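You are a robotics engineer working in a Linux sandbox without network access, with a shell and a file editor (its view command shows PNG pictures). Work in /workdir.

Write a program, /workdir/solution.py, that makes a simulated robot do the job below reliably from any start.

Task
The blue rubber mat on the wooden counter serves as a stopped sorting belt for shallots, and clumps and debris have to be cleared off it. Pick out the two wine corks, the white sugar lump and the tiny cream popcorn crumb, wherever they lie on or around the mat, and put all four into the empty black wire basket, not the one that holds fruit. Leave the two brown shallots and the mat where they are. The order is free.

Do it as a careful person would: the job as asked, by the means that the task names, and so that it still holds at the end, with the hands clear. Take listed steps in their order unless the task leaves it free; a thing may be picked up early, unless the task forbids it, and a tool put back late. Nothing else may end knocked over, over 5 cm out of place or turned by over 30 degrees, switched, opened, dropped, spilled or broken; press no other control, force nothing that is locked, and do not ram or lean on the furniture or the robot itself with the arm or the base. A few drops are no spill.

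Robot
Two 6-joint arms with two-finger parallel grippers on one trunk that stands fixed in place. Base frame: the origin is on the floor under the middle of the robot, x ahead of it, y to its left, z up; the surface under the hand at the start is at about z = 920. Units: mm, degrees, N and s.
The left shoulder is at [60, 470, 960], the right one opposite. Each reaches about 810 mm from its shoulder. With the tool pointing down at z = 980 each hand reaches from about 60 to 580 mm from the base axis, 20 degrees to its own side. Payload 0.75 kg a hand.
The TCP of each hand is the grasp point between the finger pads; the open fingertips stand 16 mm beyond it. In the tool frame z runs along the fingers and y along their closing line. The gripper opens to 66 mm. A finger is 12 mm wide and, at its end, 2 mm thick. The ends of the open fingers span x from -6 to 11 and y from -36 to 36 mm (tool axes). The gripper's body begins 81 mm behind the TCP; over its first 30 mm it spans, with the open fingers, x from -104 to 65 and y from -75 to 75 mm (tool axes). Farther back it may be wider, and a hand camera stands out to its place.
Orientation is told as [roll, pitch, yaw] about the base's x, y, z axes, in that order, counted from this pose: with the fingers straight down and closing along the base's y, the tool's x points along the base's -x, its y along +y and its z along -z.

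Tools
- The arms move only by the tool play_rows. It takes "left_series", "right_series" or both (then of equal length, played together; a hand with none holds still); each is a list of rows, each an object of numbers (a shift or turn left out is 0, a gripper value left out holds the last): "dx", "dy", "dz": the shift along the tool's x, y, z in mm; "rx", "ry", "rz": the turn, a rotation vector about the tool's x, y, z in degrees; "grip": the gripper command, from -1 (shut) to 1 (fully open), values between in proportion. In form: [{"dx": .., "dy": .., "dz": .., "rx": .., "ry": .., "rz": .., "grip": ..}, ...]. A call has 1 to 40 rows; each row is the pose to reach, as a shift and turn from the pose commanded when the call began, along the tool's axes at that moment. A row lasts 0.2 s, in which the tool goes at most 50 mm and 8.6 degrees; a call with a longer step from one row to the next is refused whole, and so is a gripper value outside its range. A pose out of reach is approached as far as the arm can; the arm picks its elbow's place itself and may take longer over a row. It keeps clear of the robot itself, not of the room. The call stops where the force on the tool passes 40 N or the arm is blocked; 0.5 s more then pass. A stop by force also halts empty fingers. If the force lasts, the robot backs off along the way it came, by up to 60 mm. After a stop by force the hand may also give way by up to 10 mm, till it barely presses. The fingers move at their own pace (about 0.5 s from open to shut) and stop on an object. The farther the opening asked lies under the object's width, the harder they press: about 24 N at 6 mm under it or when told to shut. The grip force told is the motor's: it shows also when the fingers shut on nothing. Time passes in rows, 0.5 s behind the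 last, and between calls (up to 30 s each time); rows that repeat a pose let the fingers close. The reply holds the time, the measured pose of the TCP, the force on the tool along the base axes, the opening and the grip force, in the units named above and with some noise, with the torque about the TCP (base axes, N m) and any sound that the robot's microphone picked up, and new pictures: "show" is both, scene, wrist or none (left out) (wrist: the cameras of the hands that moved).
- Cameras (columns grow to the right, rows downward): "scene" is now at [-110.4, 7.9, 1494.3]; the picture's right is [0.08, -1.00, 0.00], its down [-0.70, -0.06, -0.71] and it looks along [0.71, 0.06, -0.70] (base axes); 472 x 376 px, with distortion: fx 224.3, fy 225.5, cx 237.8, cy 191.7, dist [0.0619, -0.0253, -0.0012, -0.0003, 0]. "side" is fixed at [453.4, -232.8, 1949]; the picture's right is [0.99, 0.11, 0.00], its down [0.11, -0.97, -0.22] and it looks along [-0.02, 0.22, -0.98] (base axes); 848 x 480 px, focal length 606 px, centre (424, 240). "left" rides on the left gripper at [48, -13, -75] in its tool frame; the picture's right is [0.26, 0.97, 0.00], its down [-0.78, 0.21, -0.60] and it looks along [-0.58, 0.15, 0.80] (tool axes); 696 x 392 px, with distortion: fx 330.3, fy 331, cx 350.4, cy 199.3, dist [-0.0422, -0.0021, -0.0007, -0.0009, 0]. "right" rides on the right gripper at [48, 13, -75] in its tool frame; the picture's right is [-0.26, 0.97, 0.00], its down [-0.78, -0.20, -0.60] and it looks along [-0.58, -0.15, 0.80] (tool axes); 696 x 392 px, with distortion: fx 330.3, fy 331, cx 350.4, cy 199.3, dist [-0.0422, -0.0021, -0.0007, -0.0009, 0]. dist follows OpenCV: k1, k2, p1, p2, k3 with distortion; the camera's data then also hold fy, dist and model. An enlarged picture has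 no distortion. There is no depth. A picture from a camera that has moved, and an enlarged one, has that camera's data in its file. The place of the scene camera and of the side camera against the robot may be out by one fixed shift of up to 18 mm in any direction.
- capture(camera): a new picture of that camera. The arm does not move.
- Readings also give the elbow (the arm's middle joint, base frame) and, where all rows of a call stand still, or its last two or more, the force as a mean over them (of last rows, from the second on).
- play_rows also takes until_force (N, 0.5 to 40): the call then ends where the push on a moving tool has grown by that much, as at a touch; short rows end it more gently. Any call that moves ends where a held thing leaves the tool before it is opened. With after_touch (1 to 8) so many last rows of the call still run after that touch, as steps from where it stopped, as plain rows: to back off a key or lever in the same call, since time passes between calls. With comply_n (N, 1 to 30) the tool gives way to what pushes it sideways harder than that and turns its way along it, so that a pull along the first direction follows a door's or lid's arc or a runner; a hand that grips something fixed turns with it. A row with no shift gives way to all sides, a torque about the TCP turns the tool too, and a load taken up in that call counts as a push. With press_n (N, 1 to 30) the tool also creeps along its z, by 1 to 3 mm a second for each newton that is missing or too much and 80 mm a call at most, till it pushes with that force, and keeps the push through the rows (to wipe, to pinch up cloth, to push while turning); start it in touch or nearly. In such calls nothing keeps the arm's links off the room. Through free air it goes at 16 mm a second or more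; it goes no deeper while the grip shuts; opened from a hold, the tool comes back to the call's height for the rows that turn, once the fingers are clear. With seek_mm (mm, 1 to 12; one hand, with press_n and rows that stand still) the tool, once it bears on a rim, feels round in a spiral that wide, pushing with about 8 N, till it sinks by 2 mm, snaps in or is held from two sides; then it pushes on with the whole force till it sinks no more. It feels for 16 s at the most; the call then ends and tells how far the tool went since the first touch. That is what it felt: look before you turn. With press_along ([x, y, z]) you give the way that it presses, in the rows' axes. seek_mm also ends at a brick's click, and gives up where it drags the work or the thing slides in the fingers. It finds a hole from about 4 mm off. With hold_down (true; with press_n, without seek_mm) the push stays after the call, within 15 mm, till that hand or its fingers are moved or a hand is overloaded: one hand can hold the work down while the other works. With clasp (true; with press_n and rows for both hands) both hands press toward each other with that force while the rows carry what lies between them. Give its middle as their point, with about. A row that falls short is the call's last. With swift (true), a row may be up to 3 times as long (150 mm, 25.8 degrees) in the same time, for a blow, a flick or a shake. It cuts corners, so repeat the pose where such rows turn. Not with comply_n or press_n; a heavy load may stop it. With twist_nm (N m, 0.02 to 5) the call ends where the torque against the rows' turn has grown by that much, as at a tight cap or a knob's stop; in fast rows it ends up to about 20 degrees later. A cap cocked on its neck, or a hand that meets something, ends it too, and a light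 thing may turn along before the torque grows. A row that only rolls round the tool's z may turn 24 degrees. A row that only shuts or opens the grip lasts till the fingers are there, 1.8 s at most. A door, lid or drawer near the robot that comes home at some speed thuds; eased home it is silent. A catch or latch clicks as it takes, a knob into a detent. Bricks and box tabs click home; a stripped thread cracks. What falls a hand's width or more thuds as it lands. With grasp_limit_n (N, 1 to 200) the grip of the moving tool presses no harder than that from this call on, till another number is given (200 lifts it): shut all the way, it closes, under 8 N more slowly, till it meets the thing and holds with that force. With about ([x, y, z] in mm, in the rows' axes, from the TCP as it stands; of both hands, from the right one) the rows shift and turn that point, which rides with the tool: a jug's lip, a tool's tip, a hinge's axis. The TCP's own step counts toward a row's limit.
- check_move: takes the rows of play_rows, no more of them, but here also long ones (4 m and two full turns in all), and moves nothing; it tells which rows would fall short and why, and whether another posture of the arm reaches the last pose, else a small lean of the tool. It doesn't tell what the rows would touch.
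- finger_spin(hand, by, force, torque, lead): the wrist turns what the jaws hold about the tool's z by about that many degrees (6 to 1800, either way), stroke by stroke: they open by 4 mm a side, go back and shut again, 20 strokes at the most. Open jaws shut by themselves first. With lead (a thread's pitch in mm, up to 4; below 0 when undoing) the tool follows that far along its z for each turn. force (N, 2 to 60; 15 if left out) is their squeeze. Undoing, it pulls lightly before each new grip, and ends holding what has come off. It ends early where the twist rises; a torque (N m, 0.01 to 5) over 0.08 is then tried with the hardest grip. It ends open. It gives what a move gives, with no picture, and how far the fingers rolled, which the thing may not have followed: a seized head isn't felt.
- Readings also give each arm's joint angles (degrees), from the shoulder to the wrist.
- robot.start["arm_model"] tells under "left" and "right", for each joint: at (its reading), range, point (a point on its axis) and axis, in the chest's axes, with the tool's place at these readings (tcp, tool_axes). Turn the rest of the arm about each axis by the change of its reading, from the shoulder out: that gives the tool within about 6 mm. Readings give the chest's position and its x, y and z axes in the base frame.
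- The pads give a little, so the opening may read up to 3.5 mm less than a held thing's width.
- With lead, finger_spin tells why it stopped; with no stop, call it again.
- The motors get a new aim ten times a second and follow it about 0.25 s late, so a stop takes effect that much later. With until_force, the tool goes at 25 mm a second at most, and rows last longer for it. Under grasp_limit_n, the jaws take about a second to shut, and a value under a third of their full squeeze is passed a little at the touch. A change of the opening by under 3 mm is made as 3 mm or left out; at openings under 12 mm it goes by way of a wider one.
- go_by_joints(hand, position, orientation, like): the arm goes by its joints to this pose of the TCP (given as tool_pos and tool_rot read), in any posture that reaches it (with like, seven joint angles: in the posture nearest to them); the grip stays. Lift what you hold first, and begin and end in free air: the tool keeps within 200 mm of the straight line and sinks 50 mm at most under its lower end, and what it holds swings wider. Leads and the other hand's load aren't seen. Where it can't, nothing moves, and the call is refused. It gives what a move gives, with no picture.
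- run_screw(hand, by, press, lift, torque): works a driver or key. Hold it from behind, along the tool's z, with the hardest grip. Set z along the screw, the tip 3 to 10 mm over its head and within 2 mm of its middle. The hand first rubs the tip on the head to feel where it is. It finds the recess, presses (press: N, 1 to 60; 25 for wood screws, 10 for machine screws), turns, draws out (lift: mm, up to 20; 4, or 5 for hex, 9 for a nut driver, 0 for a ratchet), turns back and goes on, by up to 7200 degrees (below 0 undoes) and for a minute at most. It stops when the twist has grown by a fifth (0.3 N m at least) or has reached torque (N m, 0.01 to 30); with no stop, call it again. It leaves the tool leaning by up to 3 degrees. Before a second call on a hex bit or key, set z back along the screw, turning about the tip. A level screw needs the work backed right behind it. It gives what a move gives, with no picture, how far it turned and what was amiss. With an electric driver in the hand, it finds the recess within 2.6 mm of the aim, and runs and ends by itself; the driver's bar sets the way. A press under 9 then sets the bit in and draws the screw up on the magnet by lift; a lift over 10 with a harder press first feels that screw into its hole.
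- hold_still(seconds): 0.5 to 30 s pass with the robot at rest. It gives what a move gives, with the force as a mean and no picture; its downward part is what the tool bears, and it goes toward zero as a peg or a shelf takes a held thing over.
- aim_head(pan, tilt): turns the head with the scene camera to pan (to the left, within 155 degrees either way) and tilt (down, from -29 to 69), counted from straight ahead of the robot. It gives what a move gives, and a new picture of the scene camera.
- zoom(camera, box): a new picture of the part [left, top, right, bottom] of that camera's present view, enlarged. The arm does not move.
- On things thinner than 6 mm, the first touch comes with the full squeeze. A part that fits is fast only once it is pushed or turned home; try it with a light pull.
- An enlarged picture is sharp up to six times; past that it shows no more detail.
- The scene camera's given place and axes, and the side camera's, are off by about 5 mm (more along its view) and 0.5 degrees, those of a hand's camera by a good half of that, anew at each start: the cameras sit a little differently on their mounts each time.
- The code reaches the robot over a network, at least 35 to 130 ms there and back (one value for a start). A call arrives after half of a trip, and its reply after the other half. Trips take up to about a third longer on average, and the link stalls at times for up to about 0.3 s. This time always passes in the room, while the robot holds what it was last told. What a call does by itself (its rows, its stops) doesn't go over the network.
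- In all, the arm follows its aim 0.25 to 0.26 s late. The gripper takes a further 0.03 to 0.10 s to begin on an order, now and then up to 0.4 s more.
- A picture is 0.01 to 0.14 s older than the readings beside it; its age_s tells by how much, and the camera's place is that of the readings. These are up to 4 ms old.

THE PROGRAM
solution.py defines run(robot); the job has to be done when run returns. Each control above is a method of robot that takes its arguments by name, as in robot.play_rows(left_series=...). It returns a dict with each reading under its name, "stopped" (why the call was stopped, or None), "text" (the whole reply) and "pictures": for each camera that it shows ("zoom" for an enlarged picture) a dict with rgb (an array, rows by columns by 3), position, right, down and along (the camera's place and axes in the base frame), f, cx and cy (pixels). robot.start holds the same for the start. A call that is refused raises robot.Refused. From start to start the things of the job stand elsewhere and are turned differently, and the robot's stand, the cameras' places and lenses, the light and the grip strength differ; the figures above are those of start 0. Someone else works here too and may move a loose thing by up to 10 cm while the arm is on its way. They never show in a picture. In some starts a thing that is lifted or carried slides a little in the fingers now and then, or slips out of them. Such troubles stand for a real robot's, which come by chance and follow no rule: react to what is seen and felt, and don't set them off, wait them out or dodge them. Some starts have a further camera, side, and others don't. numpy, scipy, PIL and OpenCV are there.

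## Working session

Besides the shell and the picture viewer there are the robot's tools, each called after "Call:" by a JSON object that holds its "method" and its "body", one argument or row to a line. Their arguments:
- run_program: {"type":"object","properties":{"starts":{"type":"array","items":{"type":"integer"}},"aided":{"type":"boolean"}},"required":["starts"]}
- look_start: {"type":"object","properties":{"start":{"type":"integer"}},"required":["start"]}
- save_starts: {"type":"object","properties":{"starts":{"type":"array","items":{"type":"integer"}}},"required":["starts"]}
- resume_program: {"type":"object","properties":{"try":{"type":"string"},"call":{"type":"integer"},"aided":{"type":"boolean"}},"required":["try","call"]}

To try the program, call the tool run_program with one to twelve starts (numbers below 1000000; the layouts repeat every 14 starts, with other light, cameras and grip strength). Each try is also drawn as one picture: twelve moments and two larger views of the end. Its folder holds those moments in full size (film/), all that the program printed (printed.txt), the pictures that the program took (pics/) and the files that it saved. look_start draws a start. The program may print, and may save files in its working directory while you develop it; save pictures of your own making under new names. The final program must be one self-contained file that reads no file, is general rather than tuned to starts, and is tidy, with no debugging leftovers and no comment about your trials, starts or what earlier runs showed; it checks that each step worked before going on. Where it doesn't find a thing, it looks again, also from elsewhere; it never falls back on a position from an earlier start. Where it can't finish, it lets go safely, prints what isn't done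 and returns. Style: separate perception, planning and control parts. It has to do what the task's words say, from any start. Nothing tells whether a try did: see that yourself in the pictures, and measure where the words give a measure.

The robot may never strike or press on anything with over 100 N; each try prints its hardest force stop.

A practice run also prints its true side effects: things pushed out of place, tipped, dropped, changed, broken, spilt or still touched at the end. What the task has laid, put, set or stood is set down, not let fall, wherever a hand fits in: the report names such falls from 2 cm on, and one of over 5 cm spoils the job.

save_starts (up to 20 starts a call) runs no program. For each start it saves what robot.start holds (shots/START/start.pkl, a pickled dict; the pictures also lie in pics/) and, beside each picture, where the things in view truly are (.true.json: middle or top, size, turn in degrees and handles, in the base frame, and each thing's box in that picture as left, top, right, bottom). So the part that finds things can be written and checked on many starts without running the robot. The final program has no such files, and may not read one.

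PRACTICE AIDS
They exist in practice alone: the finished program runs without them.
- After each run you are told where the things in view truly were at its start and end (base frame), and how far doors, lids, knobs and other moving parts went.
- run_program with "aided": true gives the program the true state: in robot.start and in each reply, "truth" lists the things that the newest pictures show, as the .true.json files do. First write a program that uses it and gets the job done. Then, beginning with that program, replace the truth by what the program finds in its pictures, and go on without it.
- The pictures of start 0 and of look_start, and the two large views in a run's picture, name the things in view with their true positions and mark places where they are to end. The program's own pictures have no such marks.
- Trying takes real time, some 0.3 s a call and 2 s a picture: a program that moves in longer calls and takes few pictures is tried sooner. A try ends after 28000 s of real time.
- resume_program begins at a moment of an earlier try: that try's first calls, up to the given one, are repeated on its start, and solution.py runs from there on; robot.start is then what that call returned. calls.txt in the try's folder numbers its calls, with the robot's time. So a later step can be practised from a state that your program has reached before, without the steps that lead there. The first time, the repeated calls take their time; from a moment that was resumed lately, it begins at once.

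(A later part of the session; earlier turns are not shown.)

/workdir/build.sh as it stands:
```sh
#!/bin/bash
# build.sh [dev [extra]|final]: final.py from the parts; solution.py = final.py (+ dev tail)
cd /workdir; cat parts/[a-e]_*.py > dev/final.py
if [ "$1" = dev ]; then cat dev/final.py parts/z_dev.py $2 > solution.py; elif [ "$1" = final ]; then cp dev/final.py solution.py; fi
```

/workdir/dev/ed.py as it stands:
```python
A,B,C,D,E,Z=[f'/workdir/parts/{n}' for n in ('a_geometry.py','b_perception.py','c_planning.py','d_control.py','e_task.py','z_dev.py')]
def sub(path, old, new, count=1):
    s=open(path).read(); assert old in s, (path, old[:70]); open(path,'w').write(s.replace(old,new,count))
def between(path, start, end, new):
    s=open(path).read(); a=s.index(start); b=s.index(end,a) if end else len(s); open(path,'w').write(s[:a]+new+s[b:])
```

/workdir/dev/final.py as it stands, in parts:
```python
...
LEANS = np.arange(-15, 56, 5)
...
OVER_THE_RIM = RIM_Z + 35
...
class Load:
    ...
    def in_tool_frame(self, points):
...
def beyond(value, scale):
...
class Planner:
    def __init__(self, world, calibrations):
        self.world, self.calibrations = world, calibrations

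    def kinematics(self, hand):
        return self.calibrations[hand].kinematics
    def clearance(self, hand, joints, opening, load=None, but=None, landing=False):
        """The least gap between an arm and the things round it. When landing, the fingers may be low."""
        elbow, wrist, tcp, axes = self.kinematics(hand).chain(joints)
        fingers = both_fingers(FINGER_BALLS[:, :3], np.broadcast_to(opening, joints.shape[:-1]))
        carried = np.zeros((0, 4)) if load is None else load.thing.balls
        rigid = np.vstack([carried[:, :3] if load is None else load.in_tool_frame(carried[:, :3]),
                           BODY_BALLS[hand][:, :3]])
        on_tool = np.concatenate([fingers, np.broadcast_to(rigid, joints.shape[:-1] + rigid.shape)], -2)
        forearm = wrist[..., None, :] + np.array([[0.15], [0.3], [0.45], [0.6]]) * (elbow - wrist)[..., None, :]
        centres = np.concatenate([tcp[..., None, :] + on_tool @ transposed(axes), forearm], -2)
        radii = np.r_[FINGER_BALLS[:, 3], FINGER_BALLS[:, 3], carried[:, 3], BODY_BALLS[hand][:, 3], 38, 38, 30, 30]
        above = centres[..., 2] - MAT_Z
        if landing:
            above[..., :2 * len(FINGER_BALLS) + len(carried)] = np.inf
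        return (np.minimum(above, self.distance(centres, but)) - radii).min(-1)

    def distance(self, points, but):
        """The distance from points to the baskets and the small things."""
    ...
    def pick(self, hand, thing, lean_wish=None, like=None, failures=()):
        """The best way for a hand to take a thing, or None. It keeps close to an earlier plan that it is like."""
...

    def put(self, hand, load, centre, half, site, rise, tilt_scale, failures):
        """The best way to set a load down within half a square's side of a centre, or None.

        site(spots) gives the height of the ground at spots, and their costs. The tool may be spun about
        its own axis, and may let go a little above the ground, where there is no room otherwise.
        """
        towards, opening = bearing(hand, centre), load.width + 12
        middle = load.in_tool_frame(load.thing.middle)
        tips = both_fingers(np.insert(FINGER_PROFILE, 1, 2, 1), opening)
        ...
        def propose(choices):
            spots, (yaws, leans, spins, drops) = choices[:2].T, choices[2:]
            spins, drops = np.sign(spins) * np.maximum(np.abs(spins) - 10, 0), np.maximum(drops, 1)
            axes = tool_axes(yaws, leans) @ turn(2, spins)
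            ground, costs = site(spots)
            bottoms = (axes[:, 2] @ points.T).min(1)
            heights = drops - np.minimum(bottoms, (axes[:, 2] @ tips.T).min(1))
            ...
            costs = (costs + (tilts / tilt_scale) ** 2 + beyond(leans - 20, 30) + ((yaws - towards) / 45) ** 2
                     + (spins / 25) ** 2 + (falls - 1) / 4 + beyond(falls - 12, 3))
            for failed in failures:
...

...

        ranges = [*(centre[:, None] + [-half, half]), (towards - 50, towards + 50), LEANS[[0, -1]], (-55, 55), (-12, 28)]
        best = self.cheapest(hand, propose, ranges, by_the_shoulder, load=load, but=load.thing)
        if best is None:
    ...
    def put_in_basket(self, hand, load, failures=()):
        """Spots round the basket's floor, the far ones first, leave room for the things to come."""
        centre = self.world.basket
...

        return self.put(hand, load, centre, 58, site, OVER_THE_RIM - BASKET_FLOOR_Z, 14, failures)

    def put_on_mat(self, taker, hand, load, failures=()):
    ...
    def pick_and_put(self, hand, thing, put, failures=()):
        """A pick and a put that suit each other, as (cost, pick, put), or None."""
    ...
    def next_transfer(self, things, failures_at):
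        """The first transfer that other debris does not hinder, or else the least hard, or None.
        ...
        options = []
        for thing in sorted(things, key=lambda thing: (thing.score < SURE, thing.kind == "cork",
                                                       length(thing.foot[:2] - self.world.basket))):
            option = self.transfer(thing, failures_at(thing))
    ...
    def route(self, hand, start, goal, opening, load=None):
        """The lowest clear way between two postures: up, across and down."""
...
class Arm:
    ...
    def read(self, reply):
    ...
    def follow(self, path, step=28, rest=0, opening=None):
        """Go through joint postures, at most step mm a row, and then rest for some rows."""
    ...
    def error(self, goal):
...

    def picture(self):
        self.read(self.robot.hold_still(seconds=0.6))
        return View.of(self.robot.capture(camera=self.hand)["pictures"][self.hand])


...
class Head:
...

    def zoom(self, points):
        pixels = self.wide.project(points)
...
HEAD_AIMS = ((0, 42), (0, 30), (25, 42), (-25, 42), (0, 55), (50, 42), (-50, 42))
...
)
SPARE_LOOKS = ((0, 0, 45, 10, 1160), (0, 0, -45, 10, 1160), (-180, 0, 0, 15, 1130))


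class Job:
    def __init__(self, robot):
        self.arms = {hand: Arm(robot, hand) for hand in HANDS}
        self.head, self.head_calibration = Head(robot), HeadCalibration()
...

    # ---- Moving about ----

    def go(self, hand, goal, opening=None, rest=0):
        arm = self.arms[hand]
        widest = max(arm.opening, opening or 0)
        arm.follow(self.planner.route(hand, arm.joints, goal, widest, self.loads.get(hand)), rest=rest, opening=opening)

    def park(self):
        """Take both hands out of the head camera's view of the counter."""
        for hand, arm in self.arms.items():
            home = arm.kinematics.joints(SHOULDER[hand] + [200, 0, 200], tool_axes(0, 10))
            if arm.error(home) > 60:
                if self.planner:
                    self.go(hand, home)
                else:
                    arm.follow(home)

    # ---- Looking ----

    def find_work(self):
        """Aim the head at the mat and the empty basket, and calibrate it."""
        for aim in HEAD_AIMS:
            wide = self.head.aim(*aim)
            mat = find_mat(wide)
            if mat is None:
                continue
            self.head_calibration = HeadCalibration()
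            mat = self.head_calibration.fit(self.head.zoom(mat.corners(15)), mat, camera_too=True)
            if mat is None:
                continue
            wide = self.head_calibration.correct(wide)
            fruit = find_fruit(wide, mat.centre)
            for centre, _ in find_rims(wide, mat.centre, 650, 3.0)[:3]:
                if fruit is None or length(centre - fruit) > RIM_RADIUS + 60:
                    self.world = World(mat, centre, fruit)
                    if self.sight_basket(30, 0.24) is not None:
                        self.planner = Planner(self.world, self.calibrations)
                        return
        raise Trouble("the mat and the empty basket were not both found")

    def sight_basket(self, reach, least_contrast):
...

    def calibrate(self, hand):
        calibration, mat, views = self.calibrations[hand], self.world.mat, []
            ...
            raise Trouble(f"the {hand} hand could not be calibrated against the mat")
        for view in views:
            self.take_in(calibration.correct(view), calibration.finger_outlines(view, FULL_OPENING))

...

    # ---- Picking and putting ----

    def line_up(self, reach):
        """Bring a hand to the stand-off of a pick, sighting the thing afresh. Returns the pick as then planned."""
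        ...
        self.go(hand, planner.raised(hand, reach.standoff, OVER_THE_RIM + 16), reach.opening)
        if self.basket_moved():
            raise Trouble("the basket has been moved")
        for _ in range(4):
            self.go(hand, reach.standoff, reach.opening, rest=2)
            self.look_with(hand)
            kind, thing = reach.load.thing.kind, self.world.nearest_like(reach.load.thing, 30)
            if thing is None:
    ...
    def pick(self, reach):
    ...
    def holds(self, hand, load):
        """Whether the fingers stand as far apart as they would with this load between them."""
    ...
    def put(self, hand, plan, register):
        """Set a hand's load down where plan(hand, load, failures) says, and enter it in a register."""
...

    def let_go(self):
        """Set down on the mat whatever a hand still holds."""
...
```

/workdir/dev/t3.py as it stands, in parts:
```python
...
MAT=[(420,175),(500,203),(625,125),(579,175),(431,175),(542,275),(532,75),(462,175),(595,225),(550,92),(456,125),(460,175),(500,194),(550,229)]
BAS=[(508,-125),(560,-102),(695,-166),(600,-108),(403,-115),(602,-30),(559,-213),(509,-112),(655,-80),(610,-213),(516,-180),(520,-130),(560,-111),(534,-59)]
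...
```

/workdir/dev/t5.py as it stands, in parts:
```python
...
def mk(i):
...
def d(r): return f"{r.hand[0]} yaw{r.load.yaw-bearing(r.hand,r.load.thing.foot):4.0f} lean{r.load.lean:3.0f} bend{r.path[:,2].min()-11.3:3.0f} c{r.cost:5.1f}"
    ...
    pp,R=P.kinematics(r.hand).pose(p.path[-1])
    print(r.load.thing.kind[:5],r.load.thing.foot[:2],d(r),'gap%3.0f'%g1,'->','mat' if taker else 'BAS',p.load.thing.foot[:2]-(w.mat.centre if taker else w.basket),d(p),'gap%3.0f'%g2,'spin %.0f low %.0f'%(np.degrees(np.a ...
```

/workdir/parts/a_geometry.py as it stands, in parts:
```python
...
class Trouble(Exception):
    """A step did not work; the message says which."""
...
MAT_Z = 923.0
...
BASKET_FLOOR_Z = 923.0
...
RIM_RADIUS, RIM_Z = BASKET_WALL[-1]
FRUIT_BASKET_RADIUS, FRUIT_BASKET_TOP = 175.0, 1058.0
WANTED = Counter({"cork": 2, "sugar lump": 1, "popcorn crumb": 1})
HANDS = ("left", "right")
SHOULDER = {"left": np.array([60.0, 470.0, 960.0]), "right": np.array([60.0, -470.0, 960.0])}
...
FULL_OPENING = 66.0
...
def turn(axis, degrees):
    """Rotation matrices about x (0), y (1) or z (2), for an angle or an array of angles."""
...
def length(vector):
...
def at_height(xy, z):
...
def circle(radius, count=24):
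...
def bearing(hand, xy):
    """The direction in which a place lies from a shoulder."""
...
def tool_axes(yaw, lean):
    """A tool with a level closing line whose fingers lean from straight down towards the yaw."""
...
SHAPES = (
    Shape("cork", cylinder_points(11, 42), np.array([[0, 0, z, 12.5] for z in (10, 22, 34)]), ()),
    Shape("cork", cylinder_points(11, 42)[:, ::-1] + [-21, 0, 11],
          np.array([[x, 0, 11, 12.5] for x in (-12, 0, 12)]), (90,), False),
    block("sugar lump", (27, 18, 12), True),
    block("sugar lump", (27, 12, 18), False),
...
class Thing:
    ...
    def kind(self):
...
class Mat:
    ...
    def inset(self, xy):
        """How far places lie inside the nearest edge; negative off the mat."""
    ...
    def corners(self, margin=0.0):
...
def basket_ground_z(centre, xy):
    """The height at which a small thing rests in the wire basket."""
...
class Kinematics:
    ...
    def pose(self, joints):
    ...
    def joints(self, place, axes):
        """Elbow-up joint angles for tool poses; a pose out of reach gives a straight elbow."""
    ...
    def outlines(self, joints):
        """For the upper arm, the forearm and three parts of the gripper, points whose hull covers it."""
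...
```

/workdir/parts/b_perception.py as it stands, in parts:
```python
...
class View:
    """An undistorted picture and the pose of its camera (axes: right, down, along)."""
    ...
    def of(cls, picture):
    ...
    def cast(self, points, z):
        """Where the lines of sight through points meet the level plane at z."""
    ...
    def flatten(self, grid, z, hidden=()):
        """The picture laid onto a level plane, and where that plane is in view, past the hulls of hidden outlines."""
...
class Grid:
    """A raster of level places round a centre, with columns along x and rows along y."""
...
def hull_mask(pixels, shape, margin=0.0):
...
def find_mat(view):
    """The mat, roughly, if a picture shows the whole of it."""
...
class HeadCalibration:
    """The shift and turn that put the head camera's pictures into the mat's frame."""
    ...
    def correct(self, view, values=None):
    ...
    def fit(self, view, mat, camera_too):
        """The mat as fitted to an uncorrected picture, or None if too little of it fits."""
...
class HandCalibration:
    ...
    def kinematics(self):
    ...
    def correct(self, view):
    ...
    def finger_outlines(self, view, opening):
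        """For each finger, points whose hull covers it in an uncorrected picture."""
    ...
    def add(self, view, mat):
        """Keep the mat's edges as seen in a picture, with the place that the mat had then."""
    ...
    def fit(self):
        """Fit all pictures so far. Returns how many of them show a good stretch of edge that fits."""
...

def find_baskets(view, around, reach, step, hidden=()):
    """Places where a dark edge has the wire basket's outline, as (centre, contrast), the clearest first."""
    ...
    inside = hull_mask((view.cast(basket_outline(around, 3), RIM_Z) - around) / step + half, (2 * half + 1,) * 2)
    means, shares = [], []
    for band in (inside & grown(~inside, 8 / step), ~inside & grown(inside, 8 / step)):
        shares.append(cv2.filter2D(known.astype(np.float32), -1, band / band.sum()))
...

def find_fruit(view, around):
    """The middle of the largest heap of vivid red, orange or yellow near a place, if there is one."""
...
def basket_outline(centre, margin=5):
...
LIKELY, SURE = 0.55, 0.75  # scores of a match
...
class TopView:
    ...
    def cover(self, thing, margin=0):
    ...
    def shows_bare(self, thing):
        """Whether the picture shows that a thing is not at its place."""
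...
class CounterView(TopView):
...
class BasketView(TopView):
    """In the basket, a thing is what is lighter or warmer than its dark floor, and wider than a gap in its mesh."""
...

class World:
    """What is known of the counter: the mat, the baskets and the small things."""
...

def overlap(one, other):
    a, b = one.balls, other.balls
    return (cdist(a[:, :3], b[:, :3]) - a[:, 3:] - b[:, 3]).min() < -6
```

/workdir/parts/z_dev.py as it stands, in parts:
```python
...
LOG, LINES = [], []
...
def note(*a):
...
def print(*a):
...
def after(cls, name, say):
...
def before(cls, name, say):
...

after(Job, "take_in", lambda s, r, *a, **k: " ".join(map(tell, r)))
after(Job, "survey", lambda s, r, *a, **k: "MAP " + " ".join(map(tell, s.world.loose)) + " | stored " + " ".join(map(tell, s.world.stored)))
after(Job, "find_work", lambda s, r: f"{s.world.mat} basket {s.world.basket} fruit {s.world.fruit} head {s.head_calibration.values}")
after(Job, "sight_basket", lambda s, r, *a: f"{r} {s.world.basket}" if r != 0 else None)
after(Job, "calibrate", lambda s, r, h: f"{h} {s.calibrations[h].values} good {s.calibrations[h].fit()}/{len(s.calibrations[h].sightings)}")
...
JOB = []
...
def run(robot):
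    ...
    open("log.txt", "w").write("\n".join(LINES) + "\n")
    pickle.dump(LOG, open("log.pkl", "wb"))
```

```bash
cd /workdir/dev && export OMP_NUM_THREADS=1 OPENBLAS_NUM_THREADS=1 && cat > e1.py <<'EOF'
from ed import *
between(B,'def find_baskets(view, around, reach, step, hidden=()):','    means, shares = [], []\n    for band','''def find_dark_outlines(view, outline, around, reach, step, hidden=()):
    """Places at the height of the rim where something dark has an outline, as (place, contrast), the clearest first."""
    half = int(np.abs(outline).max() / step + 12)
    grid = Grid(around, reach + half * step, step)
    rgb, known = view.flatten(grid, RIM_Z, hidden)
    light = rgb.mean(-1)
    dark = np.clip(1 - light / max(np.percentile(light * known, 90), 1), 0, 1)
    inside = hull_mask(outline / step + half, (2 * half + 1,) * 2)
''')
sub(B,'def find_fruit(view, around):','''def find_basket(view, around, reach, hidden):
    """The centre of the wire basket near a place, or None. Its outline depends on where it stands."""
    for _ in range(3):
        outline = view.cast(basket_outline(around, 3), RIM_Z) - around
        found = find_dark_outlines(view, outline, around, reach, 1.0, hidden)
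        if not found or found[0][1] < 0.25:
            return None
        around, shift, reach = found[0][0], length(found[0][0] - around), 20
        if shift < 8:
            break
    return around


def find_fruit(view, around):''')
between(B,'class World:',None,'''def overlap(one, other):
    a, b = one.balls, other.balls
    return (cdist(a[:, :3], b[:, :3]) - a[:, 3:] - b[:, 3]).min() < -6


def kinds(things):
    return Counter(thing.kind for thing in things)


def at_most(things, counts):
    """The first things of each kind, up to its count."""
    return [thing for i, thing in enumerate(things) if kinds(things[:i])[thing.kind] < counts[thing.kind]]


class World:
    """What is known of the counter: the mat, the baskets and the small things."""

    def __init__(self, mat, basket, fruit):
        self.mat, self.basket, self.fruit = mat, basket, fruit
        self.loose, self.stored = [], []
        self.misses = []  # the places of things that could not be taken

    def move_basket(self, centre):
        """Note where the basket is; its contents go along. Returns how far it has moved."""
        shift = centre - self.basket
        self.basket = centre
        for thing in self.stored:
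            thing.foot = thing.foot + [*shift, 0]
        return length(shift)

    def surroundings(self, xy):
        """Whether places lie where a thing may get to from the mat, or on its way to the basket."""
        near = (self.mat.inset(xy) > -130) | (length(xy - self.basket) < RIM_RADIUS + 150)
        return near if self.fruit is None else near & (length(xy - self.fruit) > FRUIT_BASKET_RADIUS)

    def see_counter(self, view, centre, hidden):
        """Bring the loose things up to date. The wood is searched only for what is not on the mat."""
        top = CounterView(view, Grid(centre, 330), [basket_outline(self.basket), *hidden], self.mat)
        found = find_things(top, self.mat.inset(top.grid.places) > 3,
                            [thing for thing in self.loose if thing.score >= SURE])
        self.loose = [thing for thing in self.loose if not top.shows_bare(thing)]
        self.add_loose(found)
        lacking = self.missing - kinds(thing for thing in self.leads if thing in found or self.mat.inset(thing.foot) > 0)
        if lacking:
            for thing in found:
                top.known &= ~top.cover(thing, 4)
            on_wood = find_things(top, self.surroundings(top.grid.places) & ~top.on_mat)
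            self.add_loose(thing for thing in on_wood if thing.kind in lacking)

    def add_loose(self, found):
        """A sighting replaces what was at its place, but a doubtful one displaces no better one."""
        for new in found:
            same_place = [old for old in self.loose if overlap(old, new)]
            if all(new.score >= min(SURE, old.score - 0.2 * (old.kind == new.kind)) for old in same_place):
                self.loose = [old for old in self.loose if old not in same_place] + [new]

    def see_basket(self, view, hidden):
        """Bring the stored things up to date. Those that the picture hides are taken to be there still."""
        top = BasketView(view, self.basket, hidden)
        found = sorted(find_things(top, top.known, self.stored), key=lambda thing: -thing.score)
        unseen = [old for old in self.stored if not top.shows_bare(old)
                  and not any(new.kind == old.kind and overlap(old, new) for new in found)]
        self.stored = at_most(found + unseen, WANTED)

    def nearest_like(self, thing, reach):
        """The loose thing of the same kind that lies nearest to a thing, within reach."""
        alike = [other for other in self.loose if other.kind == thing.kind and length(other.foot - thing.foot) < reach]
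        return min(alike, key=lambda other: length(other.foot - thing.foot), default=None)

    @contextmanager
    def supposing(self, loose):
        """The map as it would be with other loose things."""
        self.loose, loose = loose, self.loose
        try:
            yield
        finally:
            self.loose = loose

    def misses_at(self, thing):
        return sum(length(place - thing.foot) < 15 for place in self.misses)

    @property
    def missing(self):
        return WANTED - kinds(self.stored)

    @property
    def debris(self):
        """The likeliest loose things of the missing kinds, and any other that surely lies on the mat."""
        on_mat = [thing for thing in self.loose if thing.kind in WANTED and self.mat.inset(thing.foot) > 0]
        ranked = sorted(self.loose, key=lambda t: 0.15 * self.misses_at(t) - t.score - 0.3 * (t in on_mat))
        likeliest = at_most(ranked, self.missing)
        return likeliest + [thing for thing in on_mat if thing.score >= SURE and thing not in likeliest]

    @property
    def leads(self):
        """The debris that is still worth going for."""
        return [thing for thing in self.debris if self.misses_at(thing) < 2]
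''')
# planner
sub(C,'''        self.world, self.calibrations = world, calibrations
''','''        self.world, self.calibrations = world, calibrations
        self.allowance = 0.0  # by how much a hand may graze things where it finds no way otherwise
''')
sub(C,'np.minimum(above, self.distance(centres, but))','np.minimum(above, self.distance(centres, but) + self.allowance)')
between(C,'''        """Spots round the basket's floor, the far ones first''','        return self.put(hand, load, centre, 58','''        """Low things go to the far side of the basket's floor and corks to its sides, to leave room for the rest."""
        centre = self.world.basket

        def site(spots):
            ahead, aside = ((spots - centre) @ turn(2, bearing(hand, centre))[:2, :2]).T
            out_of_the_way = np.abs(aside) if load.thing.kind == "cork" else ahead / 2
            return basket_ground_z(centre, spots), ((np.hypot(ahead, aside) - 28) / 14) ** 2 + 1 - out_of_the_way / 42

''')
sub(C,'''        for thing in sorted(things, key=lambda thing: (thing.score < SURE, thing.kind == "cork",
                                                       length(thing.foot[:2] - self.world.basket))):''','''        for thing in sorted(things, key=lambda thing: (self.world.misses_at(thing) // 2, thing.score < SURE,
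                                                       thing.kind == "cork", length(thing.foot[:2] - self.world.basket))):''')
sub(D,'''    def picture(self):
        self.read(self.robot.hold_still(seconds=0.6))
''','''    def wait(self, seconds):
        self.read(self.robot.hold_still(seconds=seconds))

    def picture(self):
        self.wait(0.6)
''')
between(E,'SPARE_LOOKS','\n\nclass Job','''SPARE_LOOKS = ((0, 0, 45, 10, 1160), (0, 0, -45, 10, 1160), (-180, 0, 0, 15, 1130))
MOST_TURNS, MOST_SEARCHES = 30, 4
''')
between(E,'    # ---- Moving about ----','    def calibrate(self, hand):','''    # ---- Moving about ----

    def go(self, hand, goal, opening=None, rest=0):
        self.park(but=hand)
        arm = self.arms[hand]
        widest = max(arm.opening, opening or 0)
        arm.follow(self.planner.route(hand, arm.joints, goal, widest, self.loads.get(hand)), rest=rest, opening=opening)

    def park(self, but=None):
        """Take the hands out of each other's way and out of the head camera's view of the counter."""
        for hand, arm in self.arms.items():
            home = arm.kinematics.joints(SHOULDER[hand] + [200, 0, 200], tool_axes(0, 10))
            if hand != but and arm.error(home) > 60:
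                load = self.loads.get(hand)
                arm.follow(self.planner.route(hand, arm.joints, home, arm.opening, load) if self.planner else home)

    # ---- Looking with the head ----

    def zoom(self, points):
        return self.head_calibration.correct(self.head.zoom(points))

    def find_work(self):
        """Aim the head at the mat and the empty basket, and calibrate it."""
        for aim in HEAD_AIMS:
            wide = self.head.aim(*aim)
            self.head_calibration = HeadCalibration()
            mat = find_mat(wide)
            mat = mat and self.head_calibration.fit(self.head.zoom(mat.corners(15)), mat, camera_too=True)
            if mat is None:
                continue
            wide = self.head_calibration.correct(wide)
            fruit = find_fruit(wide, mat.centre)
            for centre, _ in find_dark_outlines(wide, circle(RIM_RADIUS + 4), mat.centre, 650, 3.0)[:3]:
                if fruit is None or length(centre - fruit) > RIM_RADIUS + 60:
                    basket = self.sight_basket(centre, 30)
                    if basket is not None:
                        self.world = World(mat, basket, fruit)
                        self.planner = Planner(self.world, self.calibrations)
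                        return
        raise Trouble("the mat and the empty basket were not both found")

    def sight_basket(self, around, reach):
        arms = [part for hand, arm in self.arms.items() for part in self.calibrations[hand].kinematics.outlines(arm.joints)]
        return find_basket(self.zoom(at_height(around + circle(RIM_RADIUS + reach), RIM_Z)), around, reach, arms)

    def basket_moved(self, least):
        """Look for the basket, and note its new place if it has moved by at least so much."""
        centre = self.sight_basket(self.world.basket, 115)
        moved = centre is not None and length(centre - self.world.basket) >= least
        if moved:
            self.world.move_basket(centre)
        return moved

    def survey(self):
        """Look at the basket, the mat and what lies on it, with the hands out of the way."""
        world = self.world
        self.park()
        self.basket_moved(2.5)
        for _ in range(3):
            view = self.head.zoom(np.vstack([world.mat.corners(15), world.mat.corners() + [0, 0, 45]]))
            mat = self.head_calibration.fit(view, world.mat, camera_too=False)
            if mat and length(mat.corners() - world.mat.corners()).max() < 4:
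                world.see_counter(self.head_calibration.correct(view), world.mat.centre, ())
                return
            world.mat = mat or find_mat(self.head_calibration.correct(self.head.picture())) or world.mat
        raise Trouble("the mat is not to be seen")

    # ---- Looking with the hands ----

    def corrected(self, hand, view):
        """A hand's picture in the mat's frame, and the outlines of the fingers in it."""
        calibration = self.calibrations[hand]
        return calibration.correct(view), calibration.finger_outlines(view, self.arms[hand].opening)

    def look_with(self, hand, target):
        """Take a picture with a hand's camera, and refine the calibration and the map by it."""
        view = self.arms[hand].picture()
        self.calibrations[hand].add(view, self.world.mat)
        self.calibrations[hand].fit()
        view, fingers = self.corrected(hand, view)
        self.world.see_counter(view, target[:2], fingers)

    def go_to_see(self, target, *wishes):
        """Bring the nearest hand that can see a point there. Returns that hand, or None."""
        for hand in sorted(HANDS, key=lambda hand: length(target - SHOULDER[hand])):
            goal = self.planner.look(hand, target, *wishes)
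            if goal is not None:
                self.go(hand, goal, FULL_OPENING, rest=2)
                return hand
        return None

''')
between(E,'        for view in views:\n            self.take_in','    # ---- Picking and putting','''        for view, fingers in (self.corrected(hand, view) for view in views):
            self.world.see_counter(view, mat.centre, fingers)

    def look_into_basket(self, *wishes):
        hand = self.go_to_see(at_height(self.world.basket, BASKET_FLOOR_Z), *wishes)
        if hand:
            self.basket_moved(8)
            self.world.see_basket(*self.corrected(hand, self.arms[hand].picture()))

    def search(self):
        """Look for what is missing: round the mat with the head, then in the basket and all round with the hands."""
        world = self.world
        spots = Grid(world.mat.centre, 720, 240).places.reshape(-1, 2)
        spots = [spot for spot in spots if world.surroundings(spot + circle(80)).any()]
        for spot in sorted(spots, key=lambda spot: length(spot - world.basket)):
            world.see_counter(self.zoom(at_height(spot + circle(165), MAT_Z)), spot, ())
        sweep = [world.basket + way for way in circle(RIM_RADIUS + 30, 6)] + [world.mat.centre]
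        sweep += [corner[:2] for corner in world.mat.corners(-20)]
        looks = [partial(self.look_into_basket, yaw, 0, 1200) for yaw in (40, -40)]
        for look in looks + [partial(self.look_at, at_height(spot, MAT_Z)) for spot in sweep]:
            if world.leads or not world.missing:
                return
            look()

    def look_at(self, target):
        hand = self.go_to_see(target, 0, 0, 1140)
        if hand:
            self.look_with(hand, target)

''')
sub(E,'''        if self.basket_moved():
            raise Trouble("the basket''','''        if self.basket_moved(8):
            raise Trouble("the basket''')
sub(E,'self.look_with(hand)\n','self.look_with(hand, reach.load.thing.foot)\n')
sub(E,'self.basket_moved():','self.basket_moved(6):',2)
between(E,'    def let_go(self):',None,'''    def free_hands(self):
        """Set down on the mat whatever a hand still holds; what has slipped out may be in the basket."""
        for hand, load in list(self.loads.items()):
            self.arms[hand].wait(1.0)
            if self.holds(hand, load):
                self.put(hand, partial(self.planner.put_on_mat, hand), self.world.loose)
            else:
                del self.loads[hand]
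                self.look_into_basket()

    def choose_transfer(self):
        for self.planner.allowance in (0, 5, 10):
            transfer = self.planner.next_transfer(self.world.debris, self.failures_at)
            if transfer:
                return transfer
        self.world.misses += 2 * [thing.foot for thing in self.world.debris]
        raise Trouble("no hand can get at what is left")

    def move_next(self):
        """Move the thing that is easiest to get at: into the basket, or to where the other hand can take it."""
        transfer = self.choose_transfer()
        reach, taker = transfer.pick, transfer.taker
        try:
            reach = self.line_up(reach)
            self.pick(reach)
        except Trouble:
            self.failures.append(reach)
            self.world.misses.append(reach.load.thing.foot)
            raise
        if taker:
            self.put(reach.hand, partial(self.planner.put_on_mat, taker), self.world.loose)
        else:
            self.put(reach.hand, self.planner.put_in_basket, self.world.stored)
            self.look_into_basket()

    # ---- The whole ----

    def prepare(self):
        self.park()
        self.find_work()
        self.survey()
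        for hand in HANDS:
            self.calibrate(hand)

    def clear_debris(self):
        """Move things one by one, from a fresh look each time, till none is left or nothing more helps."""
        world, searches = self.world, 0
        for _ in range(MOST_TURNS):
            try:
                self.free_hands()
                self.survey()
                if world.missing and not world.leads and searches < MOST_SEARCHES:
                    searches += 1
                    self.search()
                if all(world.misses_at(thing) >= 6 for thing in world.debris):
                    return
                self.move_next()
            except Trouble as trouble:
                print(f"Setback: {trouble}.")

    def report(self):
        missing = self.world.missing if self.world else WANTED
        if missing:
            print("Not done. Not seen in the basket: " + ", ".join(missing.elements()) + ".")
        elif self.world.debris:
            print("Not done. Still on the mat: " + ", ".join(thing.kind for thing in self.world.debris) + ".")
        else:
            print("Done: both corks, the sugar lump and the popcorn crumb are in the basket.")

    def run(self):
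        for steps in ((self.prepare, self.clear_debris), (self.free_hands,), (self.park,)):
            try:
                for step in steps:
                    step()
            except Trouble as trouble:
                print(f"Stopped: {trouble}.")
        self.report()


def run(robot):
    Job(robot).run()
''')
sub(D,'''    def zoom(self, points):''','''    def picture(self):
        return View.of(self.robot.capture(camera="scene")["pictures"]["scene"])

    def zoom(self, points):''')
# dev wrapper
sub(Z,'''after(Job, "take_in", lambda s, r, *a, **k: " ".join(map(tell, r)))''','''_find = find_things
SEEN = []
def find_things(top, region, expected=()):
    r = _find(top, region, expected)
    SEEN.append(dict(n=len(LOG), cls=type(top).__name__, place=top.view.place, axes=top.view.axes, centre=top.grid.places.mean((0, 1)),
                     mat=(JOB[0].world.mat.centre, JOB[0].world.mat.yaw), basket=JOB[0].world.basket,
                     found=[(SHAPES.index(t.shape), t.foot, t.yaw, t.score) for t in r]))
    note("found", type(top).__name__[:6], " ".join(map(tell, r)))
    return r
after(World, "see_basket", lambda s, r, *a: "STORED " + " ".join(map(tell, s.stored)))
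before(Job, "search", lambda s: s.world.missing)''')
sub(Z,'''after(Job, "sight_basket", lambda s, r, *a: f"{r} {s.world.basket}" if r != 0 else None)''','''after(Job, "sight_basket", lambda s, r, around, reach: f"{r} from {around}" if r is None or length(r - around) > 2.5 else None)''')
sub(Z,'''    pickle.dump(LOG, open("log.pkl", "wb"))''','''    pickle.dump(LOG, open("log.pkl", "wb"))
    pickle.dump(SEEN, open("seen.pkl", "wb"))''')
EOF
python3 e1.py && cd .. && ./build.sh dev && cd dev && python3 -c "import final" && cat > r2.py <<'EOF'
from bas import *
from common import load
for i in range(20):
    s=load(i); v=View.of(s['pictures']['scene']); mat=Mat(np.array(MAT[i%14],float),0)
    print(i,[(c-BAS[i%14],round(float(x),2)) for c,x in find_dark_outlines(v,circle(RIM_RADIUS+4),mat.centre,650,3.)[:3]])
EOF
python3 r2.py; cat > t9.py <<'EOF'
from t5 import *
for lay,dists in ((2,(705,730,755,780,805)),(4,(480,400))):
  for dist in dists:
    w,P=mk(lay); b=w.basket-SHOULDER['right'][:2]; w.basket=SHOULDER['right'][:2]+b/length(b)*dist; w.fruit=w.fruit+[60,-40]
    for t in list(w.debris)[:4]:
        if t.kind=='cork' and t is not [x for x in w.debris if x.kind=='cork'][0]: continue
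        th=replace(t,foot=np.array([470,40,923.]))
        with w.supposing([th]):
          for al in (0,5,10):
            P.allowance=al
            o=P.pick_and_put('right',th,P.put_in_basket)
            if o: break
        if o:
            p=o[2]; pp,R=P.kinematics('right').pose(p.path[-1])
            print(dist,al,t.kind[:5],d(o[1]),'->',p.load.thing.foot[:2]-w.basket,d(p),'low %.0f'%((pp+o[1].load.in_tool_frame(th.points)@R.T)[:,2].min()-923))
        else: print(dist,t.kind,None)
EOF
python3 t9.py
```

```text
0 [(array([3., 7.]), 0.26), (array([-564.,  622.]), 0.16), (array([-423.,  838.]), 0.16)]
1 [(array([16., -3.]), 0.24), (array([-128.,  954.]), 0.17), (array([-593.,  405.]), 0.16)]
2 [(array([ 6., -2.]), 0.27), (array([-720.,  517.]), 0.17), (array([-663.,  931.]), 0.14)]
3 [(array([ -8., -19.]), 0.21), (array([-641.,  461.]), 0.18), (array([-644.,  353.]), 0.15)]
4 [(array([11., -9.]), 0.28), (array([-406.,  726.]), 0.19), (array([-442.,  411.]), 0.15)]
5 [(array([-20.,  -3.]), 0.28), (array([-170.,  831.]), 0.17), (array([-227.,  792.]), 0.17)]
6 [(array([-5., -8.]), 0.27), (array([-173.,  928.]), 0.21), (array([-605.,  496.]), 0.18)]
7 [(array([5., 3.]), 0.31), (array([-73., 930.]), 0.17), (array([-544.,  390.]), 0.17)]
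8 [(array([-704.,  378.]), 0.18), (array([-11., -15.]), 0.17), (array([-617.,  915.]), 0.16)]
9 [(array([ 28., 876.]), 0.24), (array([-5.,  3.]), 0.22), (array([-656.,  429.]), 0.15)]
10 [(array([19.,  9.]), 0.21), (array([103., 837.]), 0.16), (array([-545.,  477.]), 0.15)]
11 [(array([-11., -12.]), 0.25), (array([-455.,  801.]), 0.2), (array([-179.,  891.]), 0.16)]
12 [(array([-230.,  816.]), 0.2), (array([-491.,  741.]), 0.2), (array([-245.,  912.]), 0.2)]
13 [(array([ 11., -11.]), 0.24), (array([-595.,  532.]), 0.19), (array([-451.,  739.]), 0.16)]
14 [(array([ 3., -2.]), 0.26), (array([-540.,  706.]), 0.16), (array([-558.,  418.]), 0.15)]
15 [(array([4., 0.]), 0.2), (array([-698.,  828.]), 0.17), (array([-605.,  939.]), 0.16)]
16 [(array([12., 13.]), 0.24), (array([-528.,  841.]), 0.15), (array([-285.,  886.]), 0.14)]
17 [(array([10.,  5.]), 0.19), (array([-239.,  899.]), 0.16), (array([-635.,  398.]), 0.15)]
18 [(array([  2., -15.]), 0.28), (array([-67., 924.]), 0.16), (array([-430.,  798.]), 0.16)]
19 [(array([4., 3.]), 0.23), (array([-641.,  453.]), 0.17), (array([-179.,  951.]), 0.17)]
705 0 cork r yaw   1 lean 33 bend 40 c  0.7 -> [ 22. -13.] r yaw  -5 lean 47 bend 25 c  7.7 low 4
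705 0 popco r yaw   0 lean 31 bend 40 c  0.6 -> [ 22. -10.] r yaw  -8 lean 44 bend 23 c 10.9 low 2
705 0 sugar r yaw -25 lean 35 bend 39 c  1.1 -> [21. -9.] r yaw  -7 lean 44 bend 22 c  9.6 low 1
730 0 cork r yaw   1 lean 33 bend 40 c  0.7 -> [ 22. -17.] r yaw  -3 lean 54 bend 19 c 23.5 low 17
730 0 popco r yaw   0 lean 31 bend 40 c  0.6 -> [ 24. -15.] r yaw  -2 lean 52 bend 19 c 45.2 low 25
730 0 sugar r yaw -25 lean 35 bend 39 c  1.1 -> [17. -3.] r yaw   1 lean 52 bend 19 c 32.2 low 21
755 cork None
755 popcorn crumb None
755 sugar lump None
780 cork None
780 popcorn crumb None
780 sugar lump None
805 cork None
805 popcorn crumb None
805 sugar lump None
480 cork None
480 popcorn crumb None
480 sugar lump None
400 5 cork r yaw  -5 lean 33 bend 39 c  8.9 -> [ 24. -18.] r yaw   2 lean 31 bend109 c  0.5 low 1
400 10 popco r yaw  -5 lean 31 bend 40 c  6.6 -> [20. 21.] r yaw   0 lean 29 bend104 c  0.8 low 1
400 0 sugar r yaw -22 lean 33 bend 38 c  1.3 -> [19. 21.] r yaw   0 lean 31 bend105 c  0.8 low 1
```

```bash
cd /workdir/dev && export OMP_NUM_THREADS=1 OPENBLAS_NUM_THREADS=1 && cat > e1.py <<'EOF'
from ed import *
between(B,'def find_basket(view, around, reach, hidden):','def find_fruit','''def find_basket(view, around, reach, hidden):
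    """The centre of the wire basket near a place, and how clearly it shows. Its outline depends on where it stands."""
    for _ in range(3):
        outline = view.cast(basket_outline(around, 3), RIM_Z) - around
        centre, contrast = (find_dark_outlines(view, outline, around, reach, 1.0, hidden) or [(around, 0.0)])[0]
        if length(centre - around) < 8:
            break
        around, reach = centre, 20
    return centre, contrast


''')
between(E,'            for centre, _ in find_dark_outlines(wide','        raise Trouble("the mat and the empty','''            rings = [centre for centre, _ in find_dark_outlines(wide, circle(RIM_RADIUS + 4), mat.centre, 650, 3.0)
                     if centre[0] > RIM_RADIUS and (fruit is None or length(centre - fruit) > RIM_RADIUS + 60)]
            for ring in sorted(rings[:5], key=lambda centre: length(centre - mat.centre)):
                basket, contrast = self.sight_basket(ring, 35)
                if contrast > 0.38:
                    self.world = World(mat, basket, fruit)
                    self.planner = Planner(self.world, self.calibrations)
                    return
''')
sub(E,'''        centre = self.sight_basket(self.world.basket, 115)
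        moved = centre is not None and length''','''        centre, contrast = self.sight_basket(self.world.basket, 115)
        moved = contrast > 0.25 and length''')
sub(E,'''        for self.planner.allowance in (0, 5, 10):
''','''        for allowance in (0, 5, 10):
            self.planner.allowance = allowance
''')
sub(Z,'''f"{r} from {around}" if r is None or length(r - around) > 2.5 else None)''','''f"{r[0]} {r[1]:.2f} from {around}" if r[1] < 0.45 or length(r[0] - around) > 2.5 else None)''')
sub(C,'def put(self, hand, load, centre, half, site, rise, tilt_scale, failures):','def put(self, hand, load, centre, half, site, rise, tilt_scale, failures, leans=(-15, 55), drops=(-12, 28)):')
sub(C,'''(towards - 50, towards + 50), LEANS[[0, -1]], (-55, 55), (-12, 28)]''','''(towards - 50, towards + 50), leans, (-55, 55), drops]''')
sub(C,'''        return self.put(hand, load, centre, 58, site, OVER_THE_RIM - BASKET_FLOOR_Z, 14, failures)
''','''        put = partial(self.put, hand, load, centre, 58, site, OVER_THE_RIM - BASKET_FLOOR_Z, 14, failures)
        return put() or put(leans=(45, 80), drops=(15, 75))  # the hand does not fit in at the end of its reach
''')
EOF
python3 e1.py && cd .. && ./build.sh dev && cd dev && sed -i 's/for lay,dists in .*/for lay,dists in ((2,(730,755,780,805)),):/' t9.py && python3 t9.py; python3 t5.py 0 2 5 8 | cut -c1-200
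```

```text
730 0 cork r yaw   1 lean 33 bend 40 c  0.7 -> [ 22. -17.] r yaw  -3 lean 54 bend 19 c 23.5 low 17
730 0 popco r yaw   0 lean 46 bend 61 c  3.2 -> [11. -6.] r yaw   1 lean 50 bend 20 c 39.0 low 18
730 0 sugar r yaw -25 lean 35 bend 39 c  1.1 -> [17. -3.] r yaw   1 lean 52 bend 19 c 32.2 low 21
755 cork None
755 popcorn crumb None
755 sugar lump None
780 cork None
780 popcorn crumb None
780 sugar lump None
805 cork None
805 popcorn crumb None
805 sugar lump None
== layout 0
popco [367.  99.] r yaw  26 lean 33 bend 40 c  1.2 gap 16 -> BAS [24. 17.] r yaw  -1 lean 31 bend 62 c  0.8 gap 26 spin -0 low 1 [1084. 1089. 1089.] 0.3s
sugar [385. 190.] l yaw  -1 lean 12 bend 84 c  0.0 gap 29 -> mat [-122. -123.] l yaw   1 lean 12 bend 75 c  0.1 gap 28 spin -0 low 1 [1015. 1041. 1003.] 0.6s
sugar [298.  52.] r yaw -34 lean 18 bend 44 c  0.2 gap 48 -> BAS [-14.  18.] r yaw  -6 lean 18 bend 54 c  1.2 gap 17 spin -0 low 1 [1080. 1082. 1082.] 0.2s
cork [569. 147.] l yaw  -0 lean 21 bend 42 c  0.0 gap 61 -> mat [-118. -123.] l yaw  -2 lean 21 bend 82 c  0.1 gap 26 spin -0 low 1 [1020. 1013. 1013.] 0.7s
cork [302.  52.] r yaw   0 lean 17 bend 46 c  0.0 gap 52 -> BAS [ 17. -24.] r yaw   4 lean 17 bend 52 c  0.3 gap 18 spin 0 low 1 [1084. 1090. 1090.] 0.2s
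cork [330. 129.] r yaw  -0 lean 33 bend 37 c  1.2 gap 51 -> BAS [12. 43.] r yaw  18 lean 28 bend 50 c  4.4 gap 11 spin -0 low 1 [1083. 1101. 1101.] 0.3s
== layout 2
sugar [666. 183.] l yaw -35 lean 44 bend 37 c  3.1 gap 23 -> mat [-115. -139.] l yaw  13 lean 39 bend 45 c  4.9 gap 17 spin 0 low 1 [ 995. 1082. 1001.] 0.7s
sugar [510. -14.] r yaw   6 lean 28 bend 40 c  2.6 gap 12 -> BAS [23. -9.] r yaw  -8 lean 45 bend 25 c  9.9 gap 10 spin 7 low 1 [1123. 1048. 1100. 1086.] 0.4s
popco [463. 173.] l yaw  -0 lean 28 bend 88 c  0.3 gap 50 -> mat [-110. -138.] l yaw  12 lean 33 bend 34 c  5.9 gap 15 spin -4 low 1 [1008. 1001. 1001.] 0.7s
popco [515. -13.] r yaw  14 lean 30 bend 40 c  0.7 gap 16 -> BAS [13. 26.] r yaw   5 lean 48 bend 25 c 13.6 gap  8 spin 5 low 13 [1122. 1059. 1108. 1094.] 0.4s
cork [462.  19.] r yaw   0 lean 28 bend 41 c  0.2 gap 59 -> BAS [ 1. 46.] r yaw  16 lean 51 bend 25 c 13.7 gap  9 spin -1 low 4 [1017. 1172. 1223. 1099.] 0.4s
cork [568. 128.] l yaw   1 lean 22 bend 42 c  0.0 gap 34 -> mat [-138. -115.] l yaw  -2 lean 25 bend 36 c  4.4 gap 65 spin -0 low 1 [1020. 1008. 1008.] 0.5s
cork [487.  10.] r yaw   0 lean 30 bend 40 c  0.4 gap 56 -> BAS [ 28. -35.] r yaw -15 lean 50 bend 28 c 14.3 gap  7 spin -9 low 11 [1125. 1083. 1118. 1103.] 0.4s
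== layout 5
sugar [574. 134.] l yaw  13 lean 47 bend 73 c  4.8 gap 12 -> mat [-147. -146.] l yaw -10 lean 44 bend104 c  8.9 gap 25 spin -0 low 1 [ 992. 1005. 1005.] 1.3s
sugar [395. 129.] r yaw -20 lean 44 bend 40 c  2.5 gap 24 -> BAS [25. -2.] r yaw  -7 lean 45 bend 26 c  6.9 gap 12 spin 9 low 2 [1121. 1052. 1099. 1085.] 1.6s
popco [573. 224.] l yaw  -0 lean 13 bend 42 c  0.0 gap 37 -> mat [-148. -148.] l yaw   1 lean 14 bend 77 c  8.1 gap 55 spin -0 low 1 [1014. 1003. 1003.] 1.0s
popco [394. 127.] r yaw   0 lean 39 bend 39 c  1.6 gap 32 -> BAS [ 3. 32.] r yaw   7 lean 47 bend 26 c 10.8 gap  9 spin 0 low 10 [1120. 1061. 1107. 1092.] 0.5s
cork [618. 129.] l yaw -33 lean 40 bend 38 c  2.1 gap 16 -> mat [-147. -147.] l yaw   1 lean 39 bend 99 c  8.5 gap 41 spin 0 low 1 [1008. 1014. 1014.] 1.2s
cork [395. 128.] r yaw  -0 lean 42 bend 38 c  2.0 gap 36 -> BAS [28. 33.] r yaw   1 lean 55 bend 25 c 11.4 gap  9 spin 0 low 4 [1121. 1067. 1117. 1102.] 0.4s
cork [485. 278.] l yaw   0 lean  1 bend 56 c  0.0 gap 40 -> mat [-147. -147.] l yaw   4 lean  1 bend 62 c  8.1 gap 27 spin -0 low 1 [1023. 1009. 1009.] 1.0s
cork [395. 128.] r yaw  -0 lean 41 bend 38 c  2.0 gap 36 -> BAS [ 22. -30.] r yaw -22 lean 50 bend 35 c 11.6 gap  7 spin -7 low 14 [1084. 1102. 1102.] 0.4s
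== layout 8
cork [428.  76.] r yaw  -0 lean 34 bend 40 c  0.9 gap 49 -> BAS [ 23. -16.] r yaw  -8 lean 47 bend 23 c  9.8 gap 11 spin -0 low 4 [1171. 1046. 1110. 1096.] 2.7s
sugar [678. 117.] l yaw  22 lean 51 bend 35 c 15.6 gap  7 -> mat [-146. -146.] l yaw   8 lean 47 bend 90 c  7.8 gap 19 spin -0 low 1 [ 988. 1003. 1003.] 1.1s
sugar [449.  79.] r yaw  16 lean 38 bend 39 c  1.5 gap 31 -> BAS [ 5. 34.] r yaw   7 lean 50 bend 23 c 15.6 gap  6 spin 0 low 13 [1045. 1121. 1180. 1097.] 0.4s
popco [496. 248.] l yaw   0 lean 16 bend 75 c  0.0 gap 20 -> mat [-145. -145.] l yaw   1 lean 17 bend 58 c  6.8 gap 63 spin -0 low 1 [1014. 1001. 1001.] 0.8s
popco [450.  80.] r yaw   1 lean 47 bend 55 c  3.9 gap 18 -> BAS [ 1. 54.] r yaw  15 lean 55 bend 20 c 21.3 gap  6 spin 0 low 14 [ 992. 1174. 1251. 1100.] 0.5s
cork [600. 210.] l yaw  -0 lean 20 bend 42 c  0.0 gap 71 -> mat [-144. -144.] l yaw  -1 lean 20 bend 61 c  6.8 gap 72 spin -0 low 1 [1021. 1010. 1010.] 0.8s
cork [451.  81.] r yaw   0 lean 39 bend 38 c  1.5 gap 41 -> BAS [-12.  43.] r yaw  19 lean 55 bend 26 c 19.1 gap  6 spin 13 low 15 [1123. 1076. 1122. 1108.] 0.3s
```

```bash
cd /workdir/dev && export OMP_NUM_THREADS=1 OPENBLAS_NUM_THREADS=1 && cat > e1.py <<'EOF'
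from ed import *
sub(C,'(falls - 1) / 4 + beyond(falls - 12, 3))','(falls - 1) / 4 + beyond(np.minimum(falls, 28) - 12, 3))')
EOF
python3 e1.py && cd .. && ./build.sh dev && cd dev && python3 t9.py
```

```text
730 0 cork r yaw   1 lean 33 bend 40 c  0.7 -> [ 22. -17.] r yaw  -3 lean 54 bend 19 c 23.5 low 17
730 0 popco r yaw   0 lean 31 bend 40 c  0.6 -> [ 24. -15.] r yaw  -2 lean 52 bend 19 c 45.2 low 25
730 0 sugar r yaw -25 lean 35 bend 39 c  1.1 -> [17. -3.] r yaw   1 lean 52 bend 19 c 32.2 low 21
755 0 cork r yaw   1 lean 33 bend 40 c  0.7 -> [-58. -21.] r yaw  -2 lean 49 bend 32 c 56.5 low 73
755 0 popco r yaw   0 lean 31 bend 40 c  0.6 -> [-49. -25.] r yaw   2 lean 47 bend 30 c 59.0 low 78
755 0 sugar r yaw -25 lean 35 bend 39 c  1.1 -> [-50. -23.] r yaw  -1 lean 49 bend 33 c 58.0 low 79
780 0 cork r yaw   1 lean 33 bend 40 c  0.7 -> [-55. -27.] r yaw   1 lean 55 bend 28 c 61.6 low 79
780 0 popco r yaw   0 lean 31 bend 40 c  0.6 -> [-46. -21.] r yaw  -1 lean 52 bend 21 c 65.8 low 78
780 0 sugar r yaw -25 lean 35 bend 39 c  1.1 -> [-46. -22.] r yaw  -0 lean 54 bend 25 c 63.4 low 78
805 0 cork r yaw   1 lean 33 bend 40 c  0.7 -> [-51. -22.] r yaw   1 lean 63 bend 22 c 69.8 low 80
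805 popcorn crumb None
805 5 sugar r yaw -25 lean 35 bend 39 c  1.1 -> [-47. -24.] r yaw   0 lean 61 bend 23 c 74.8 low 79
```

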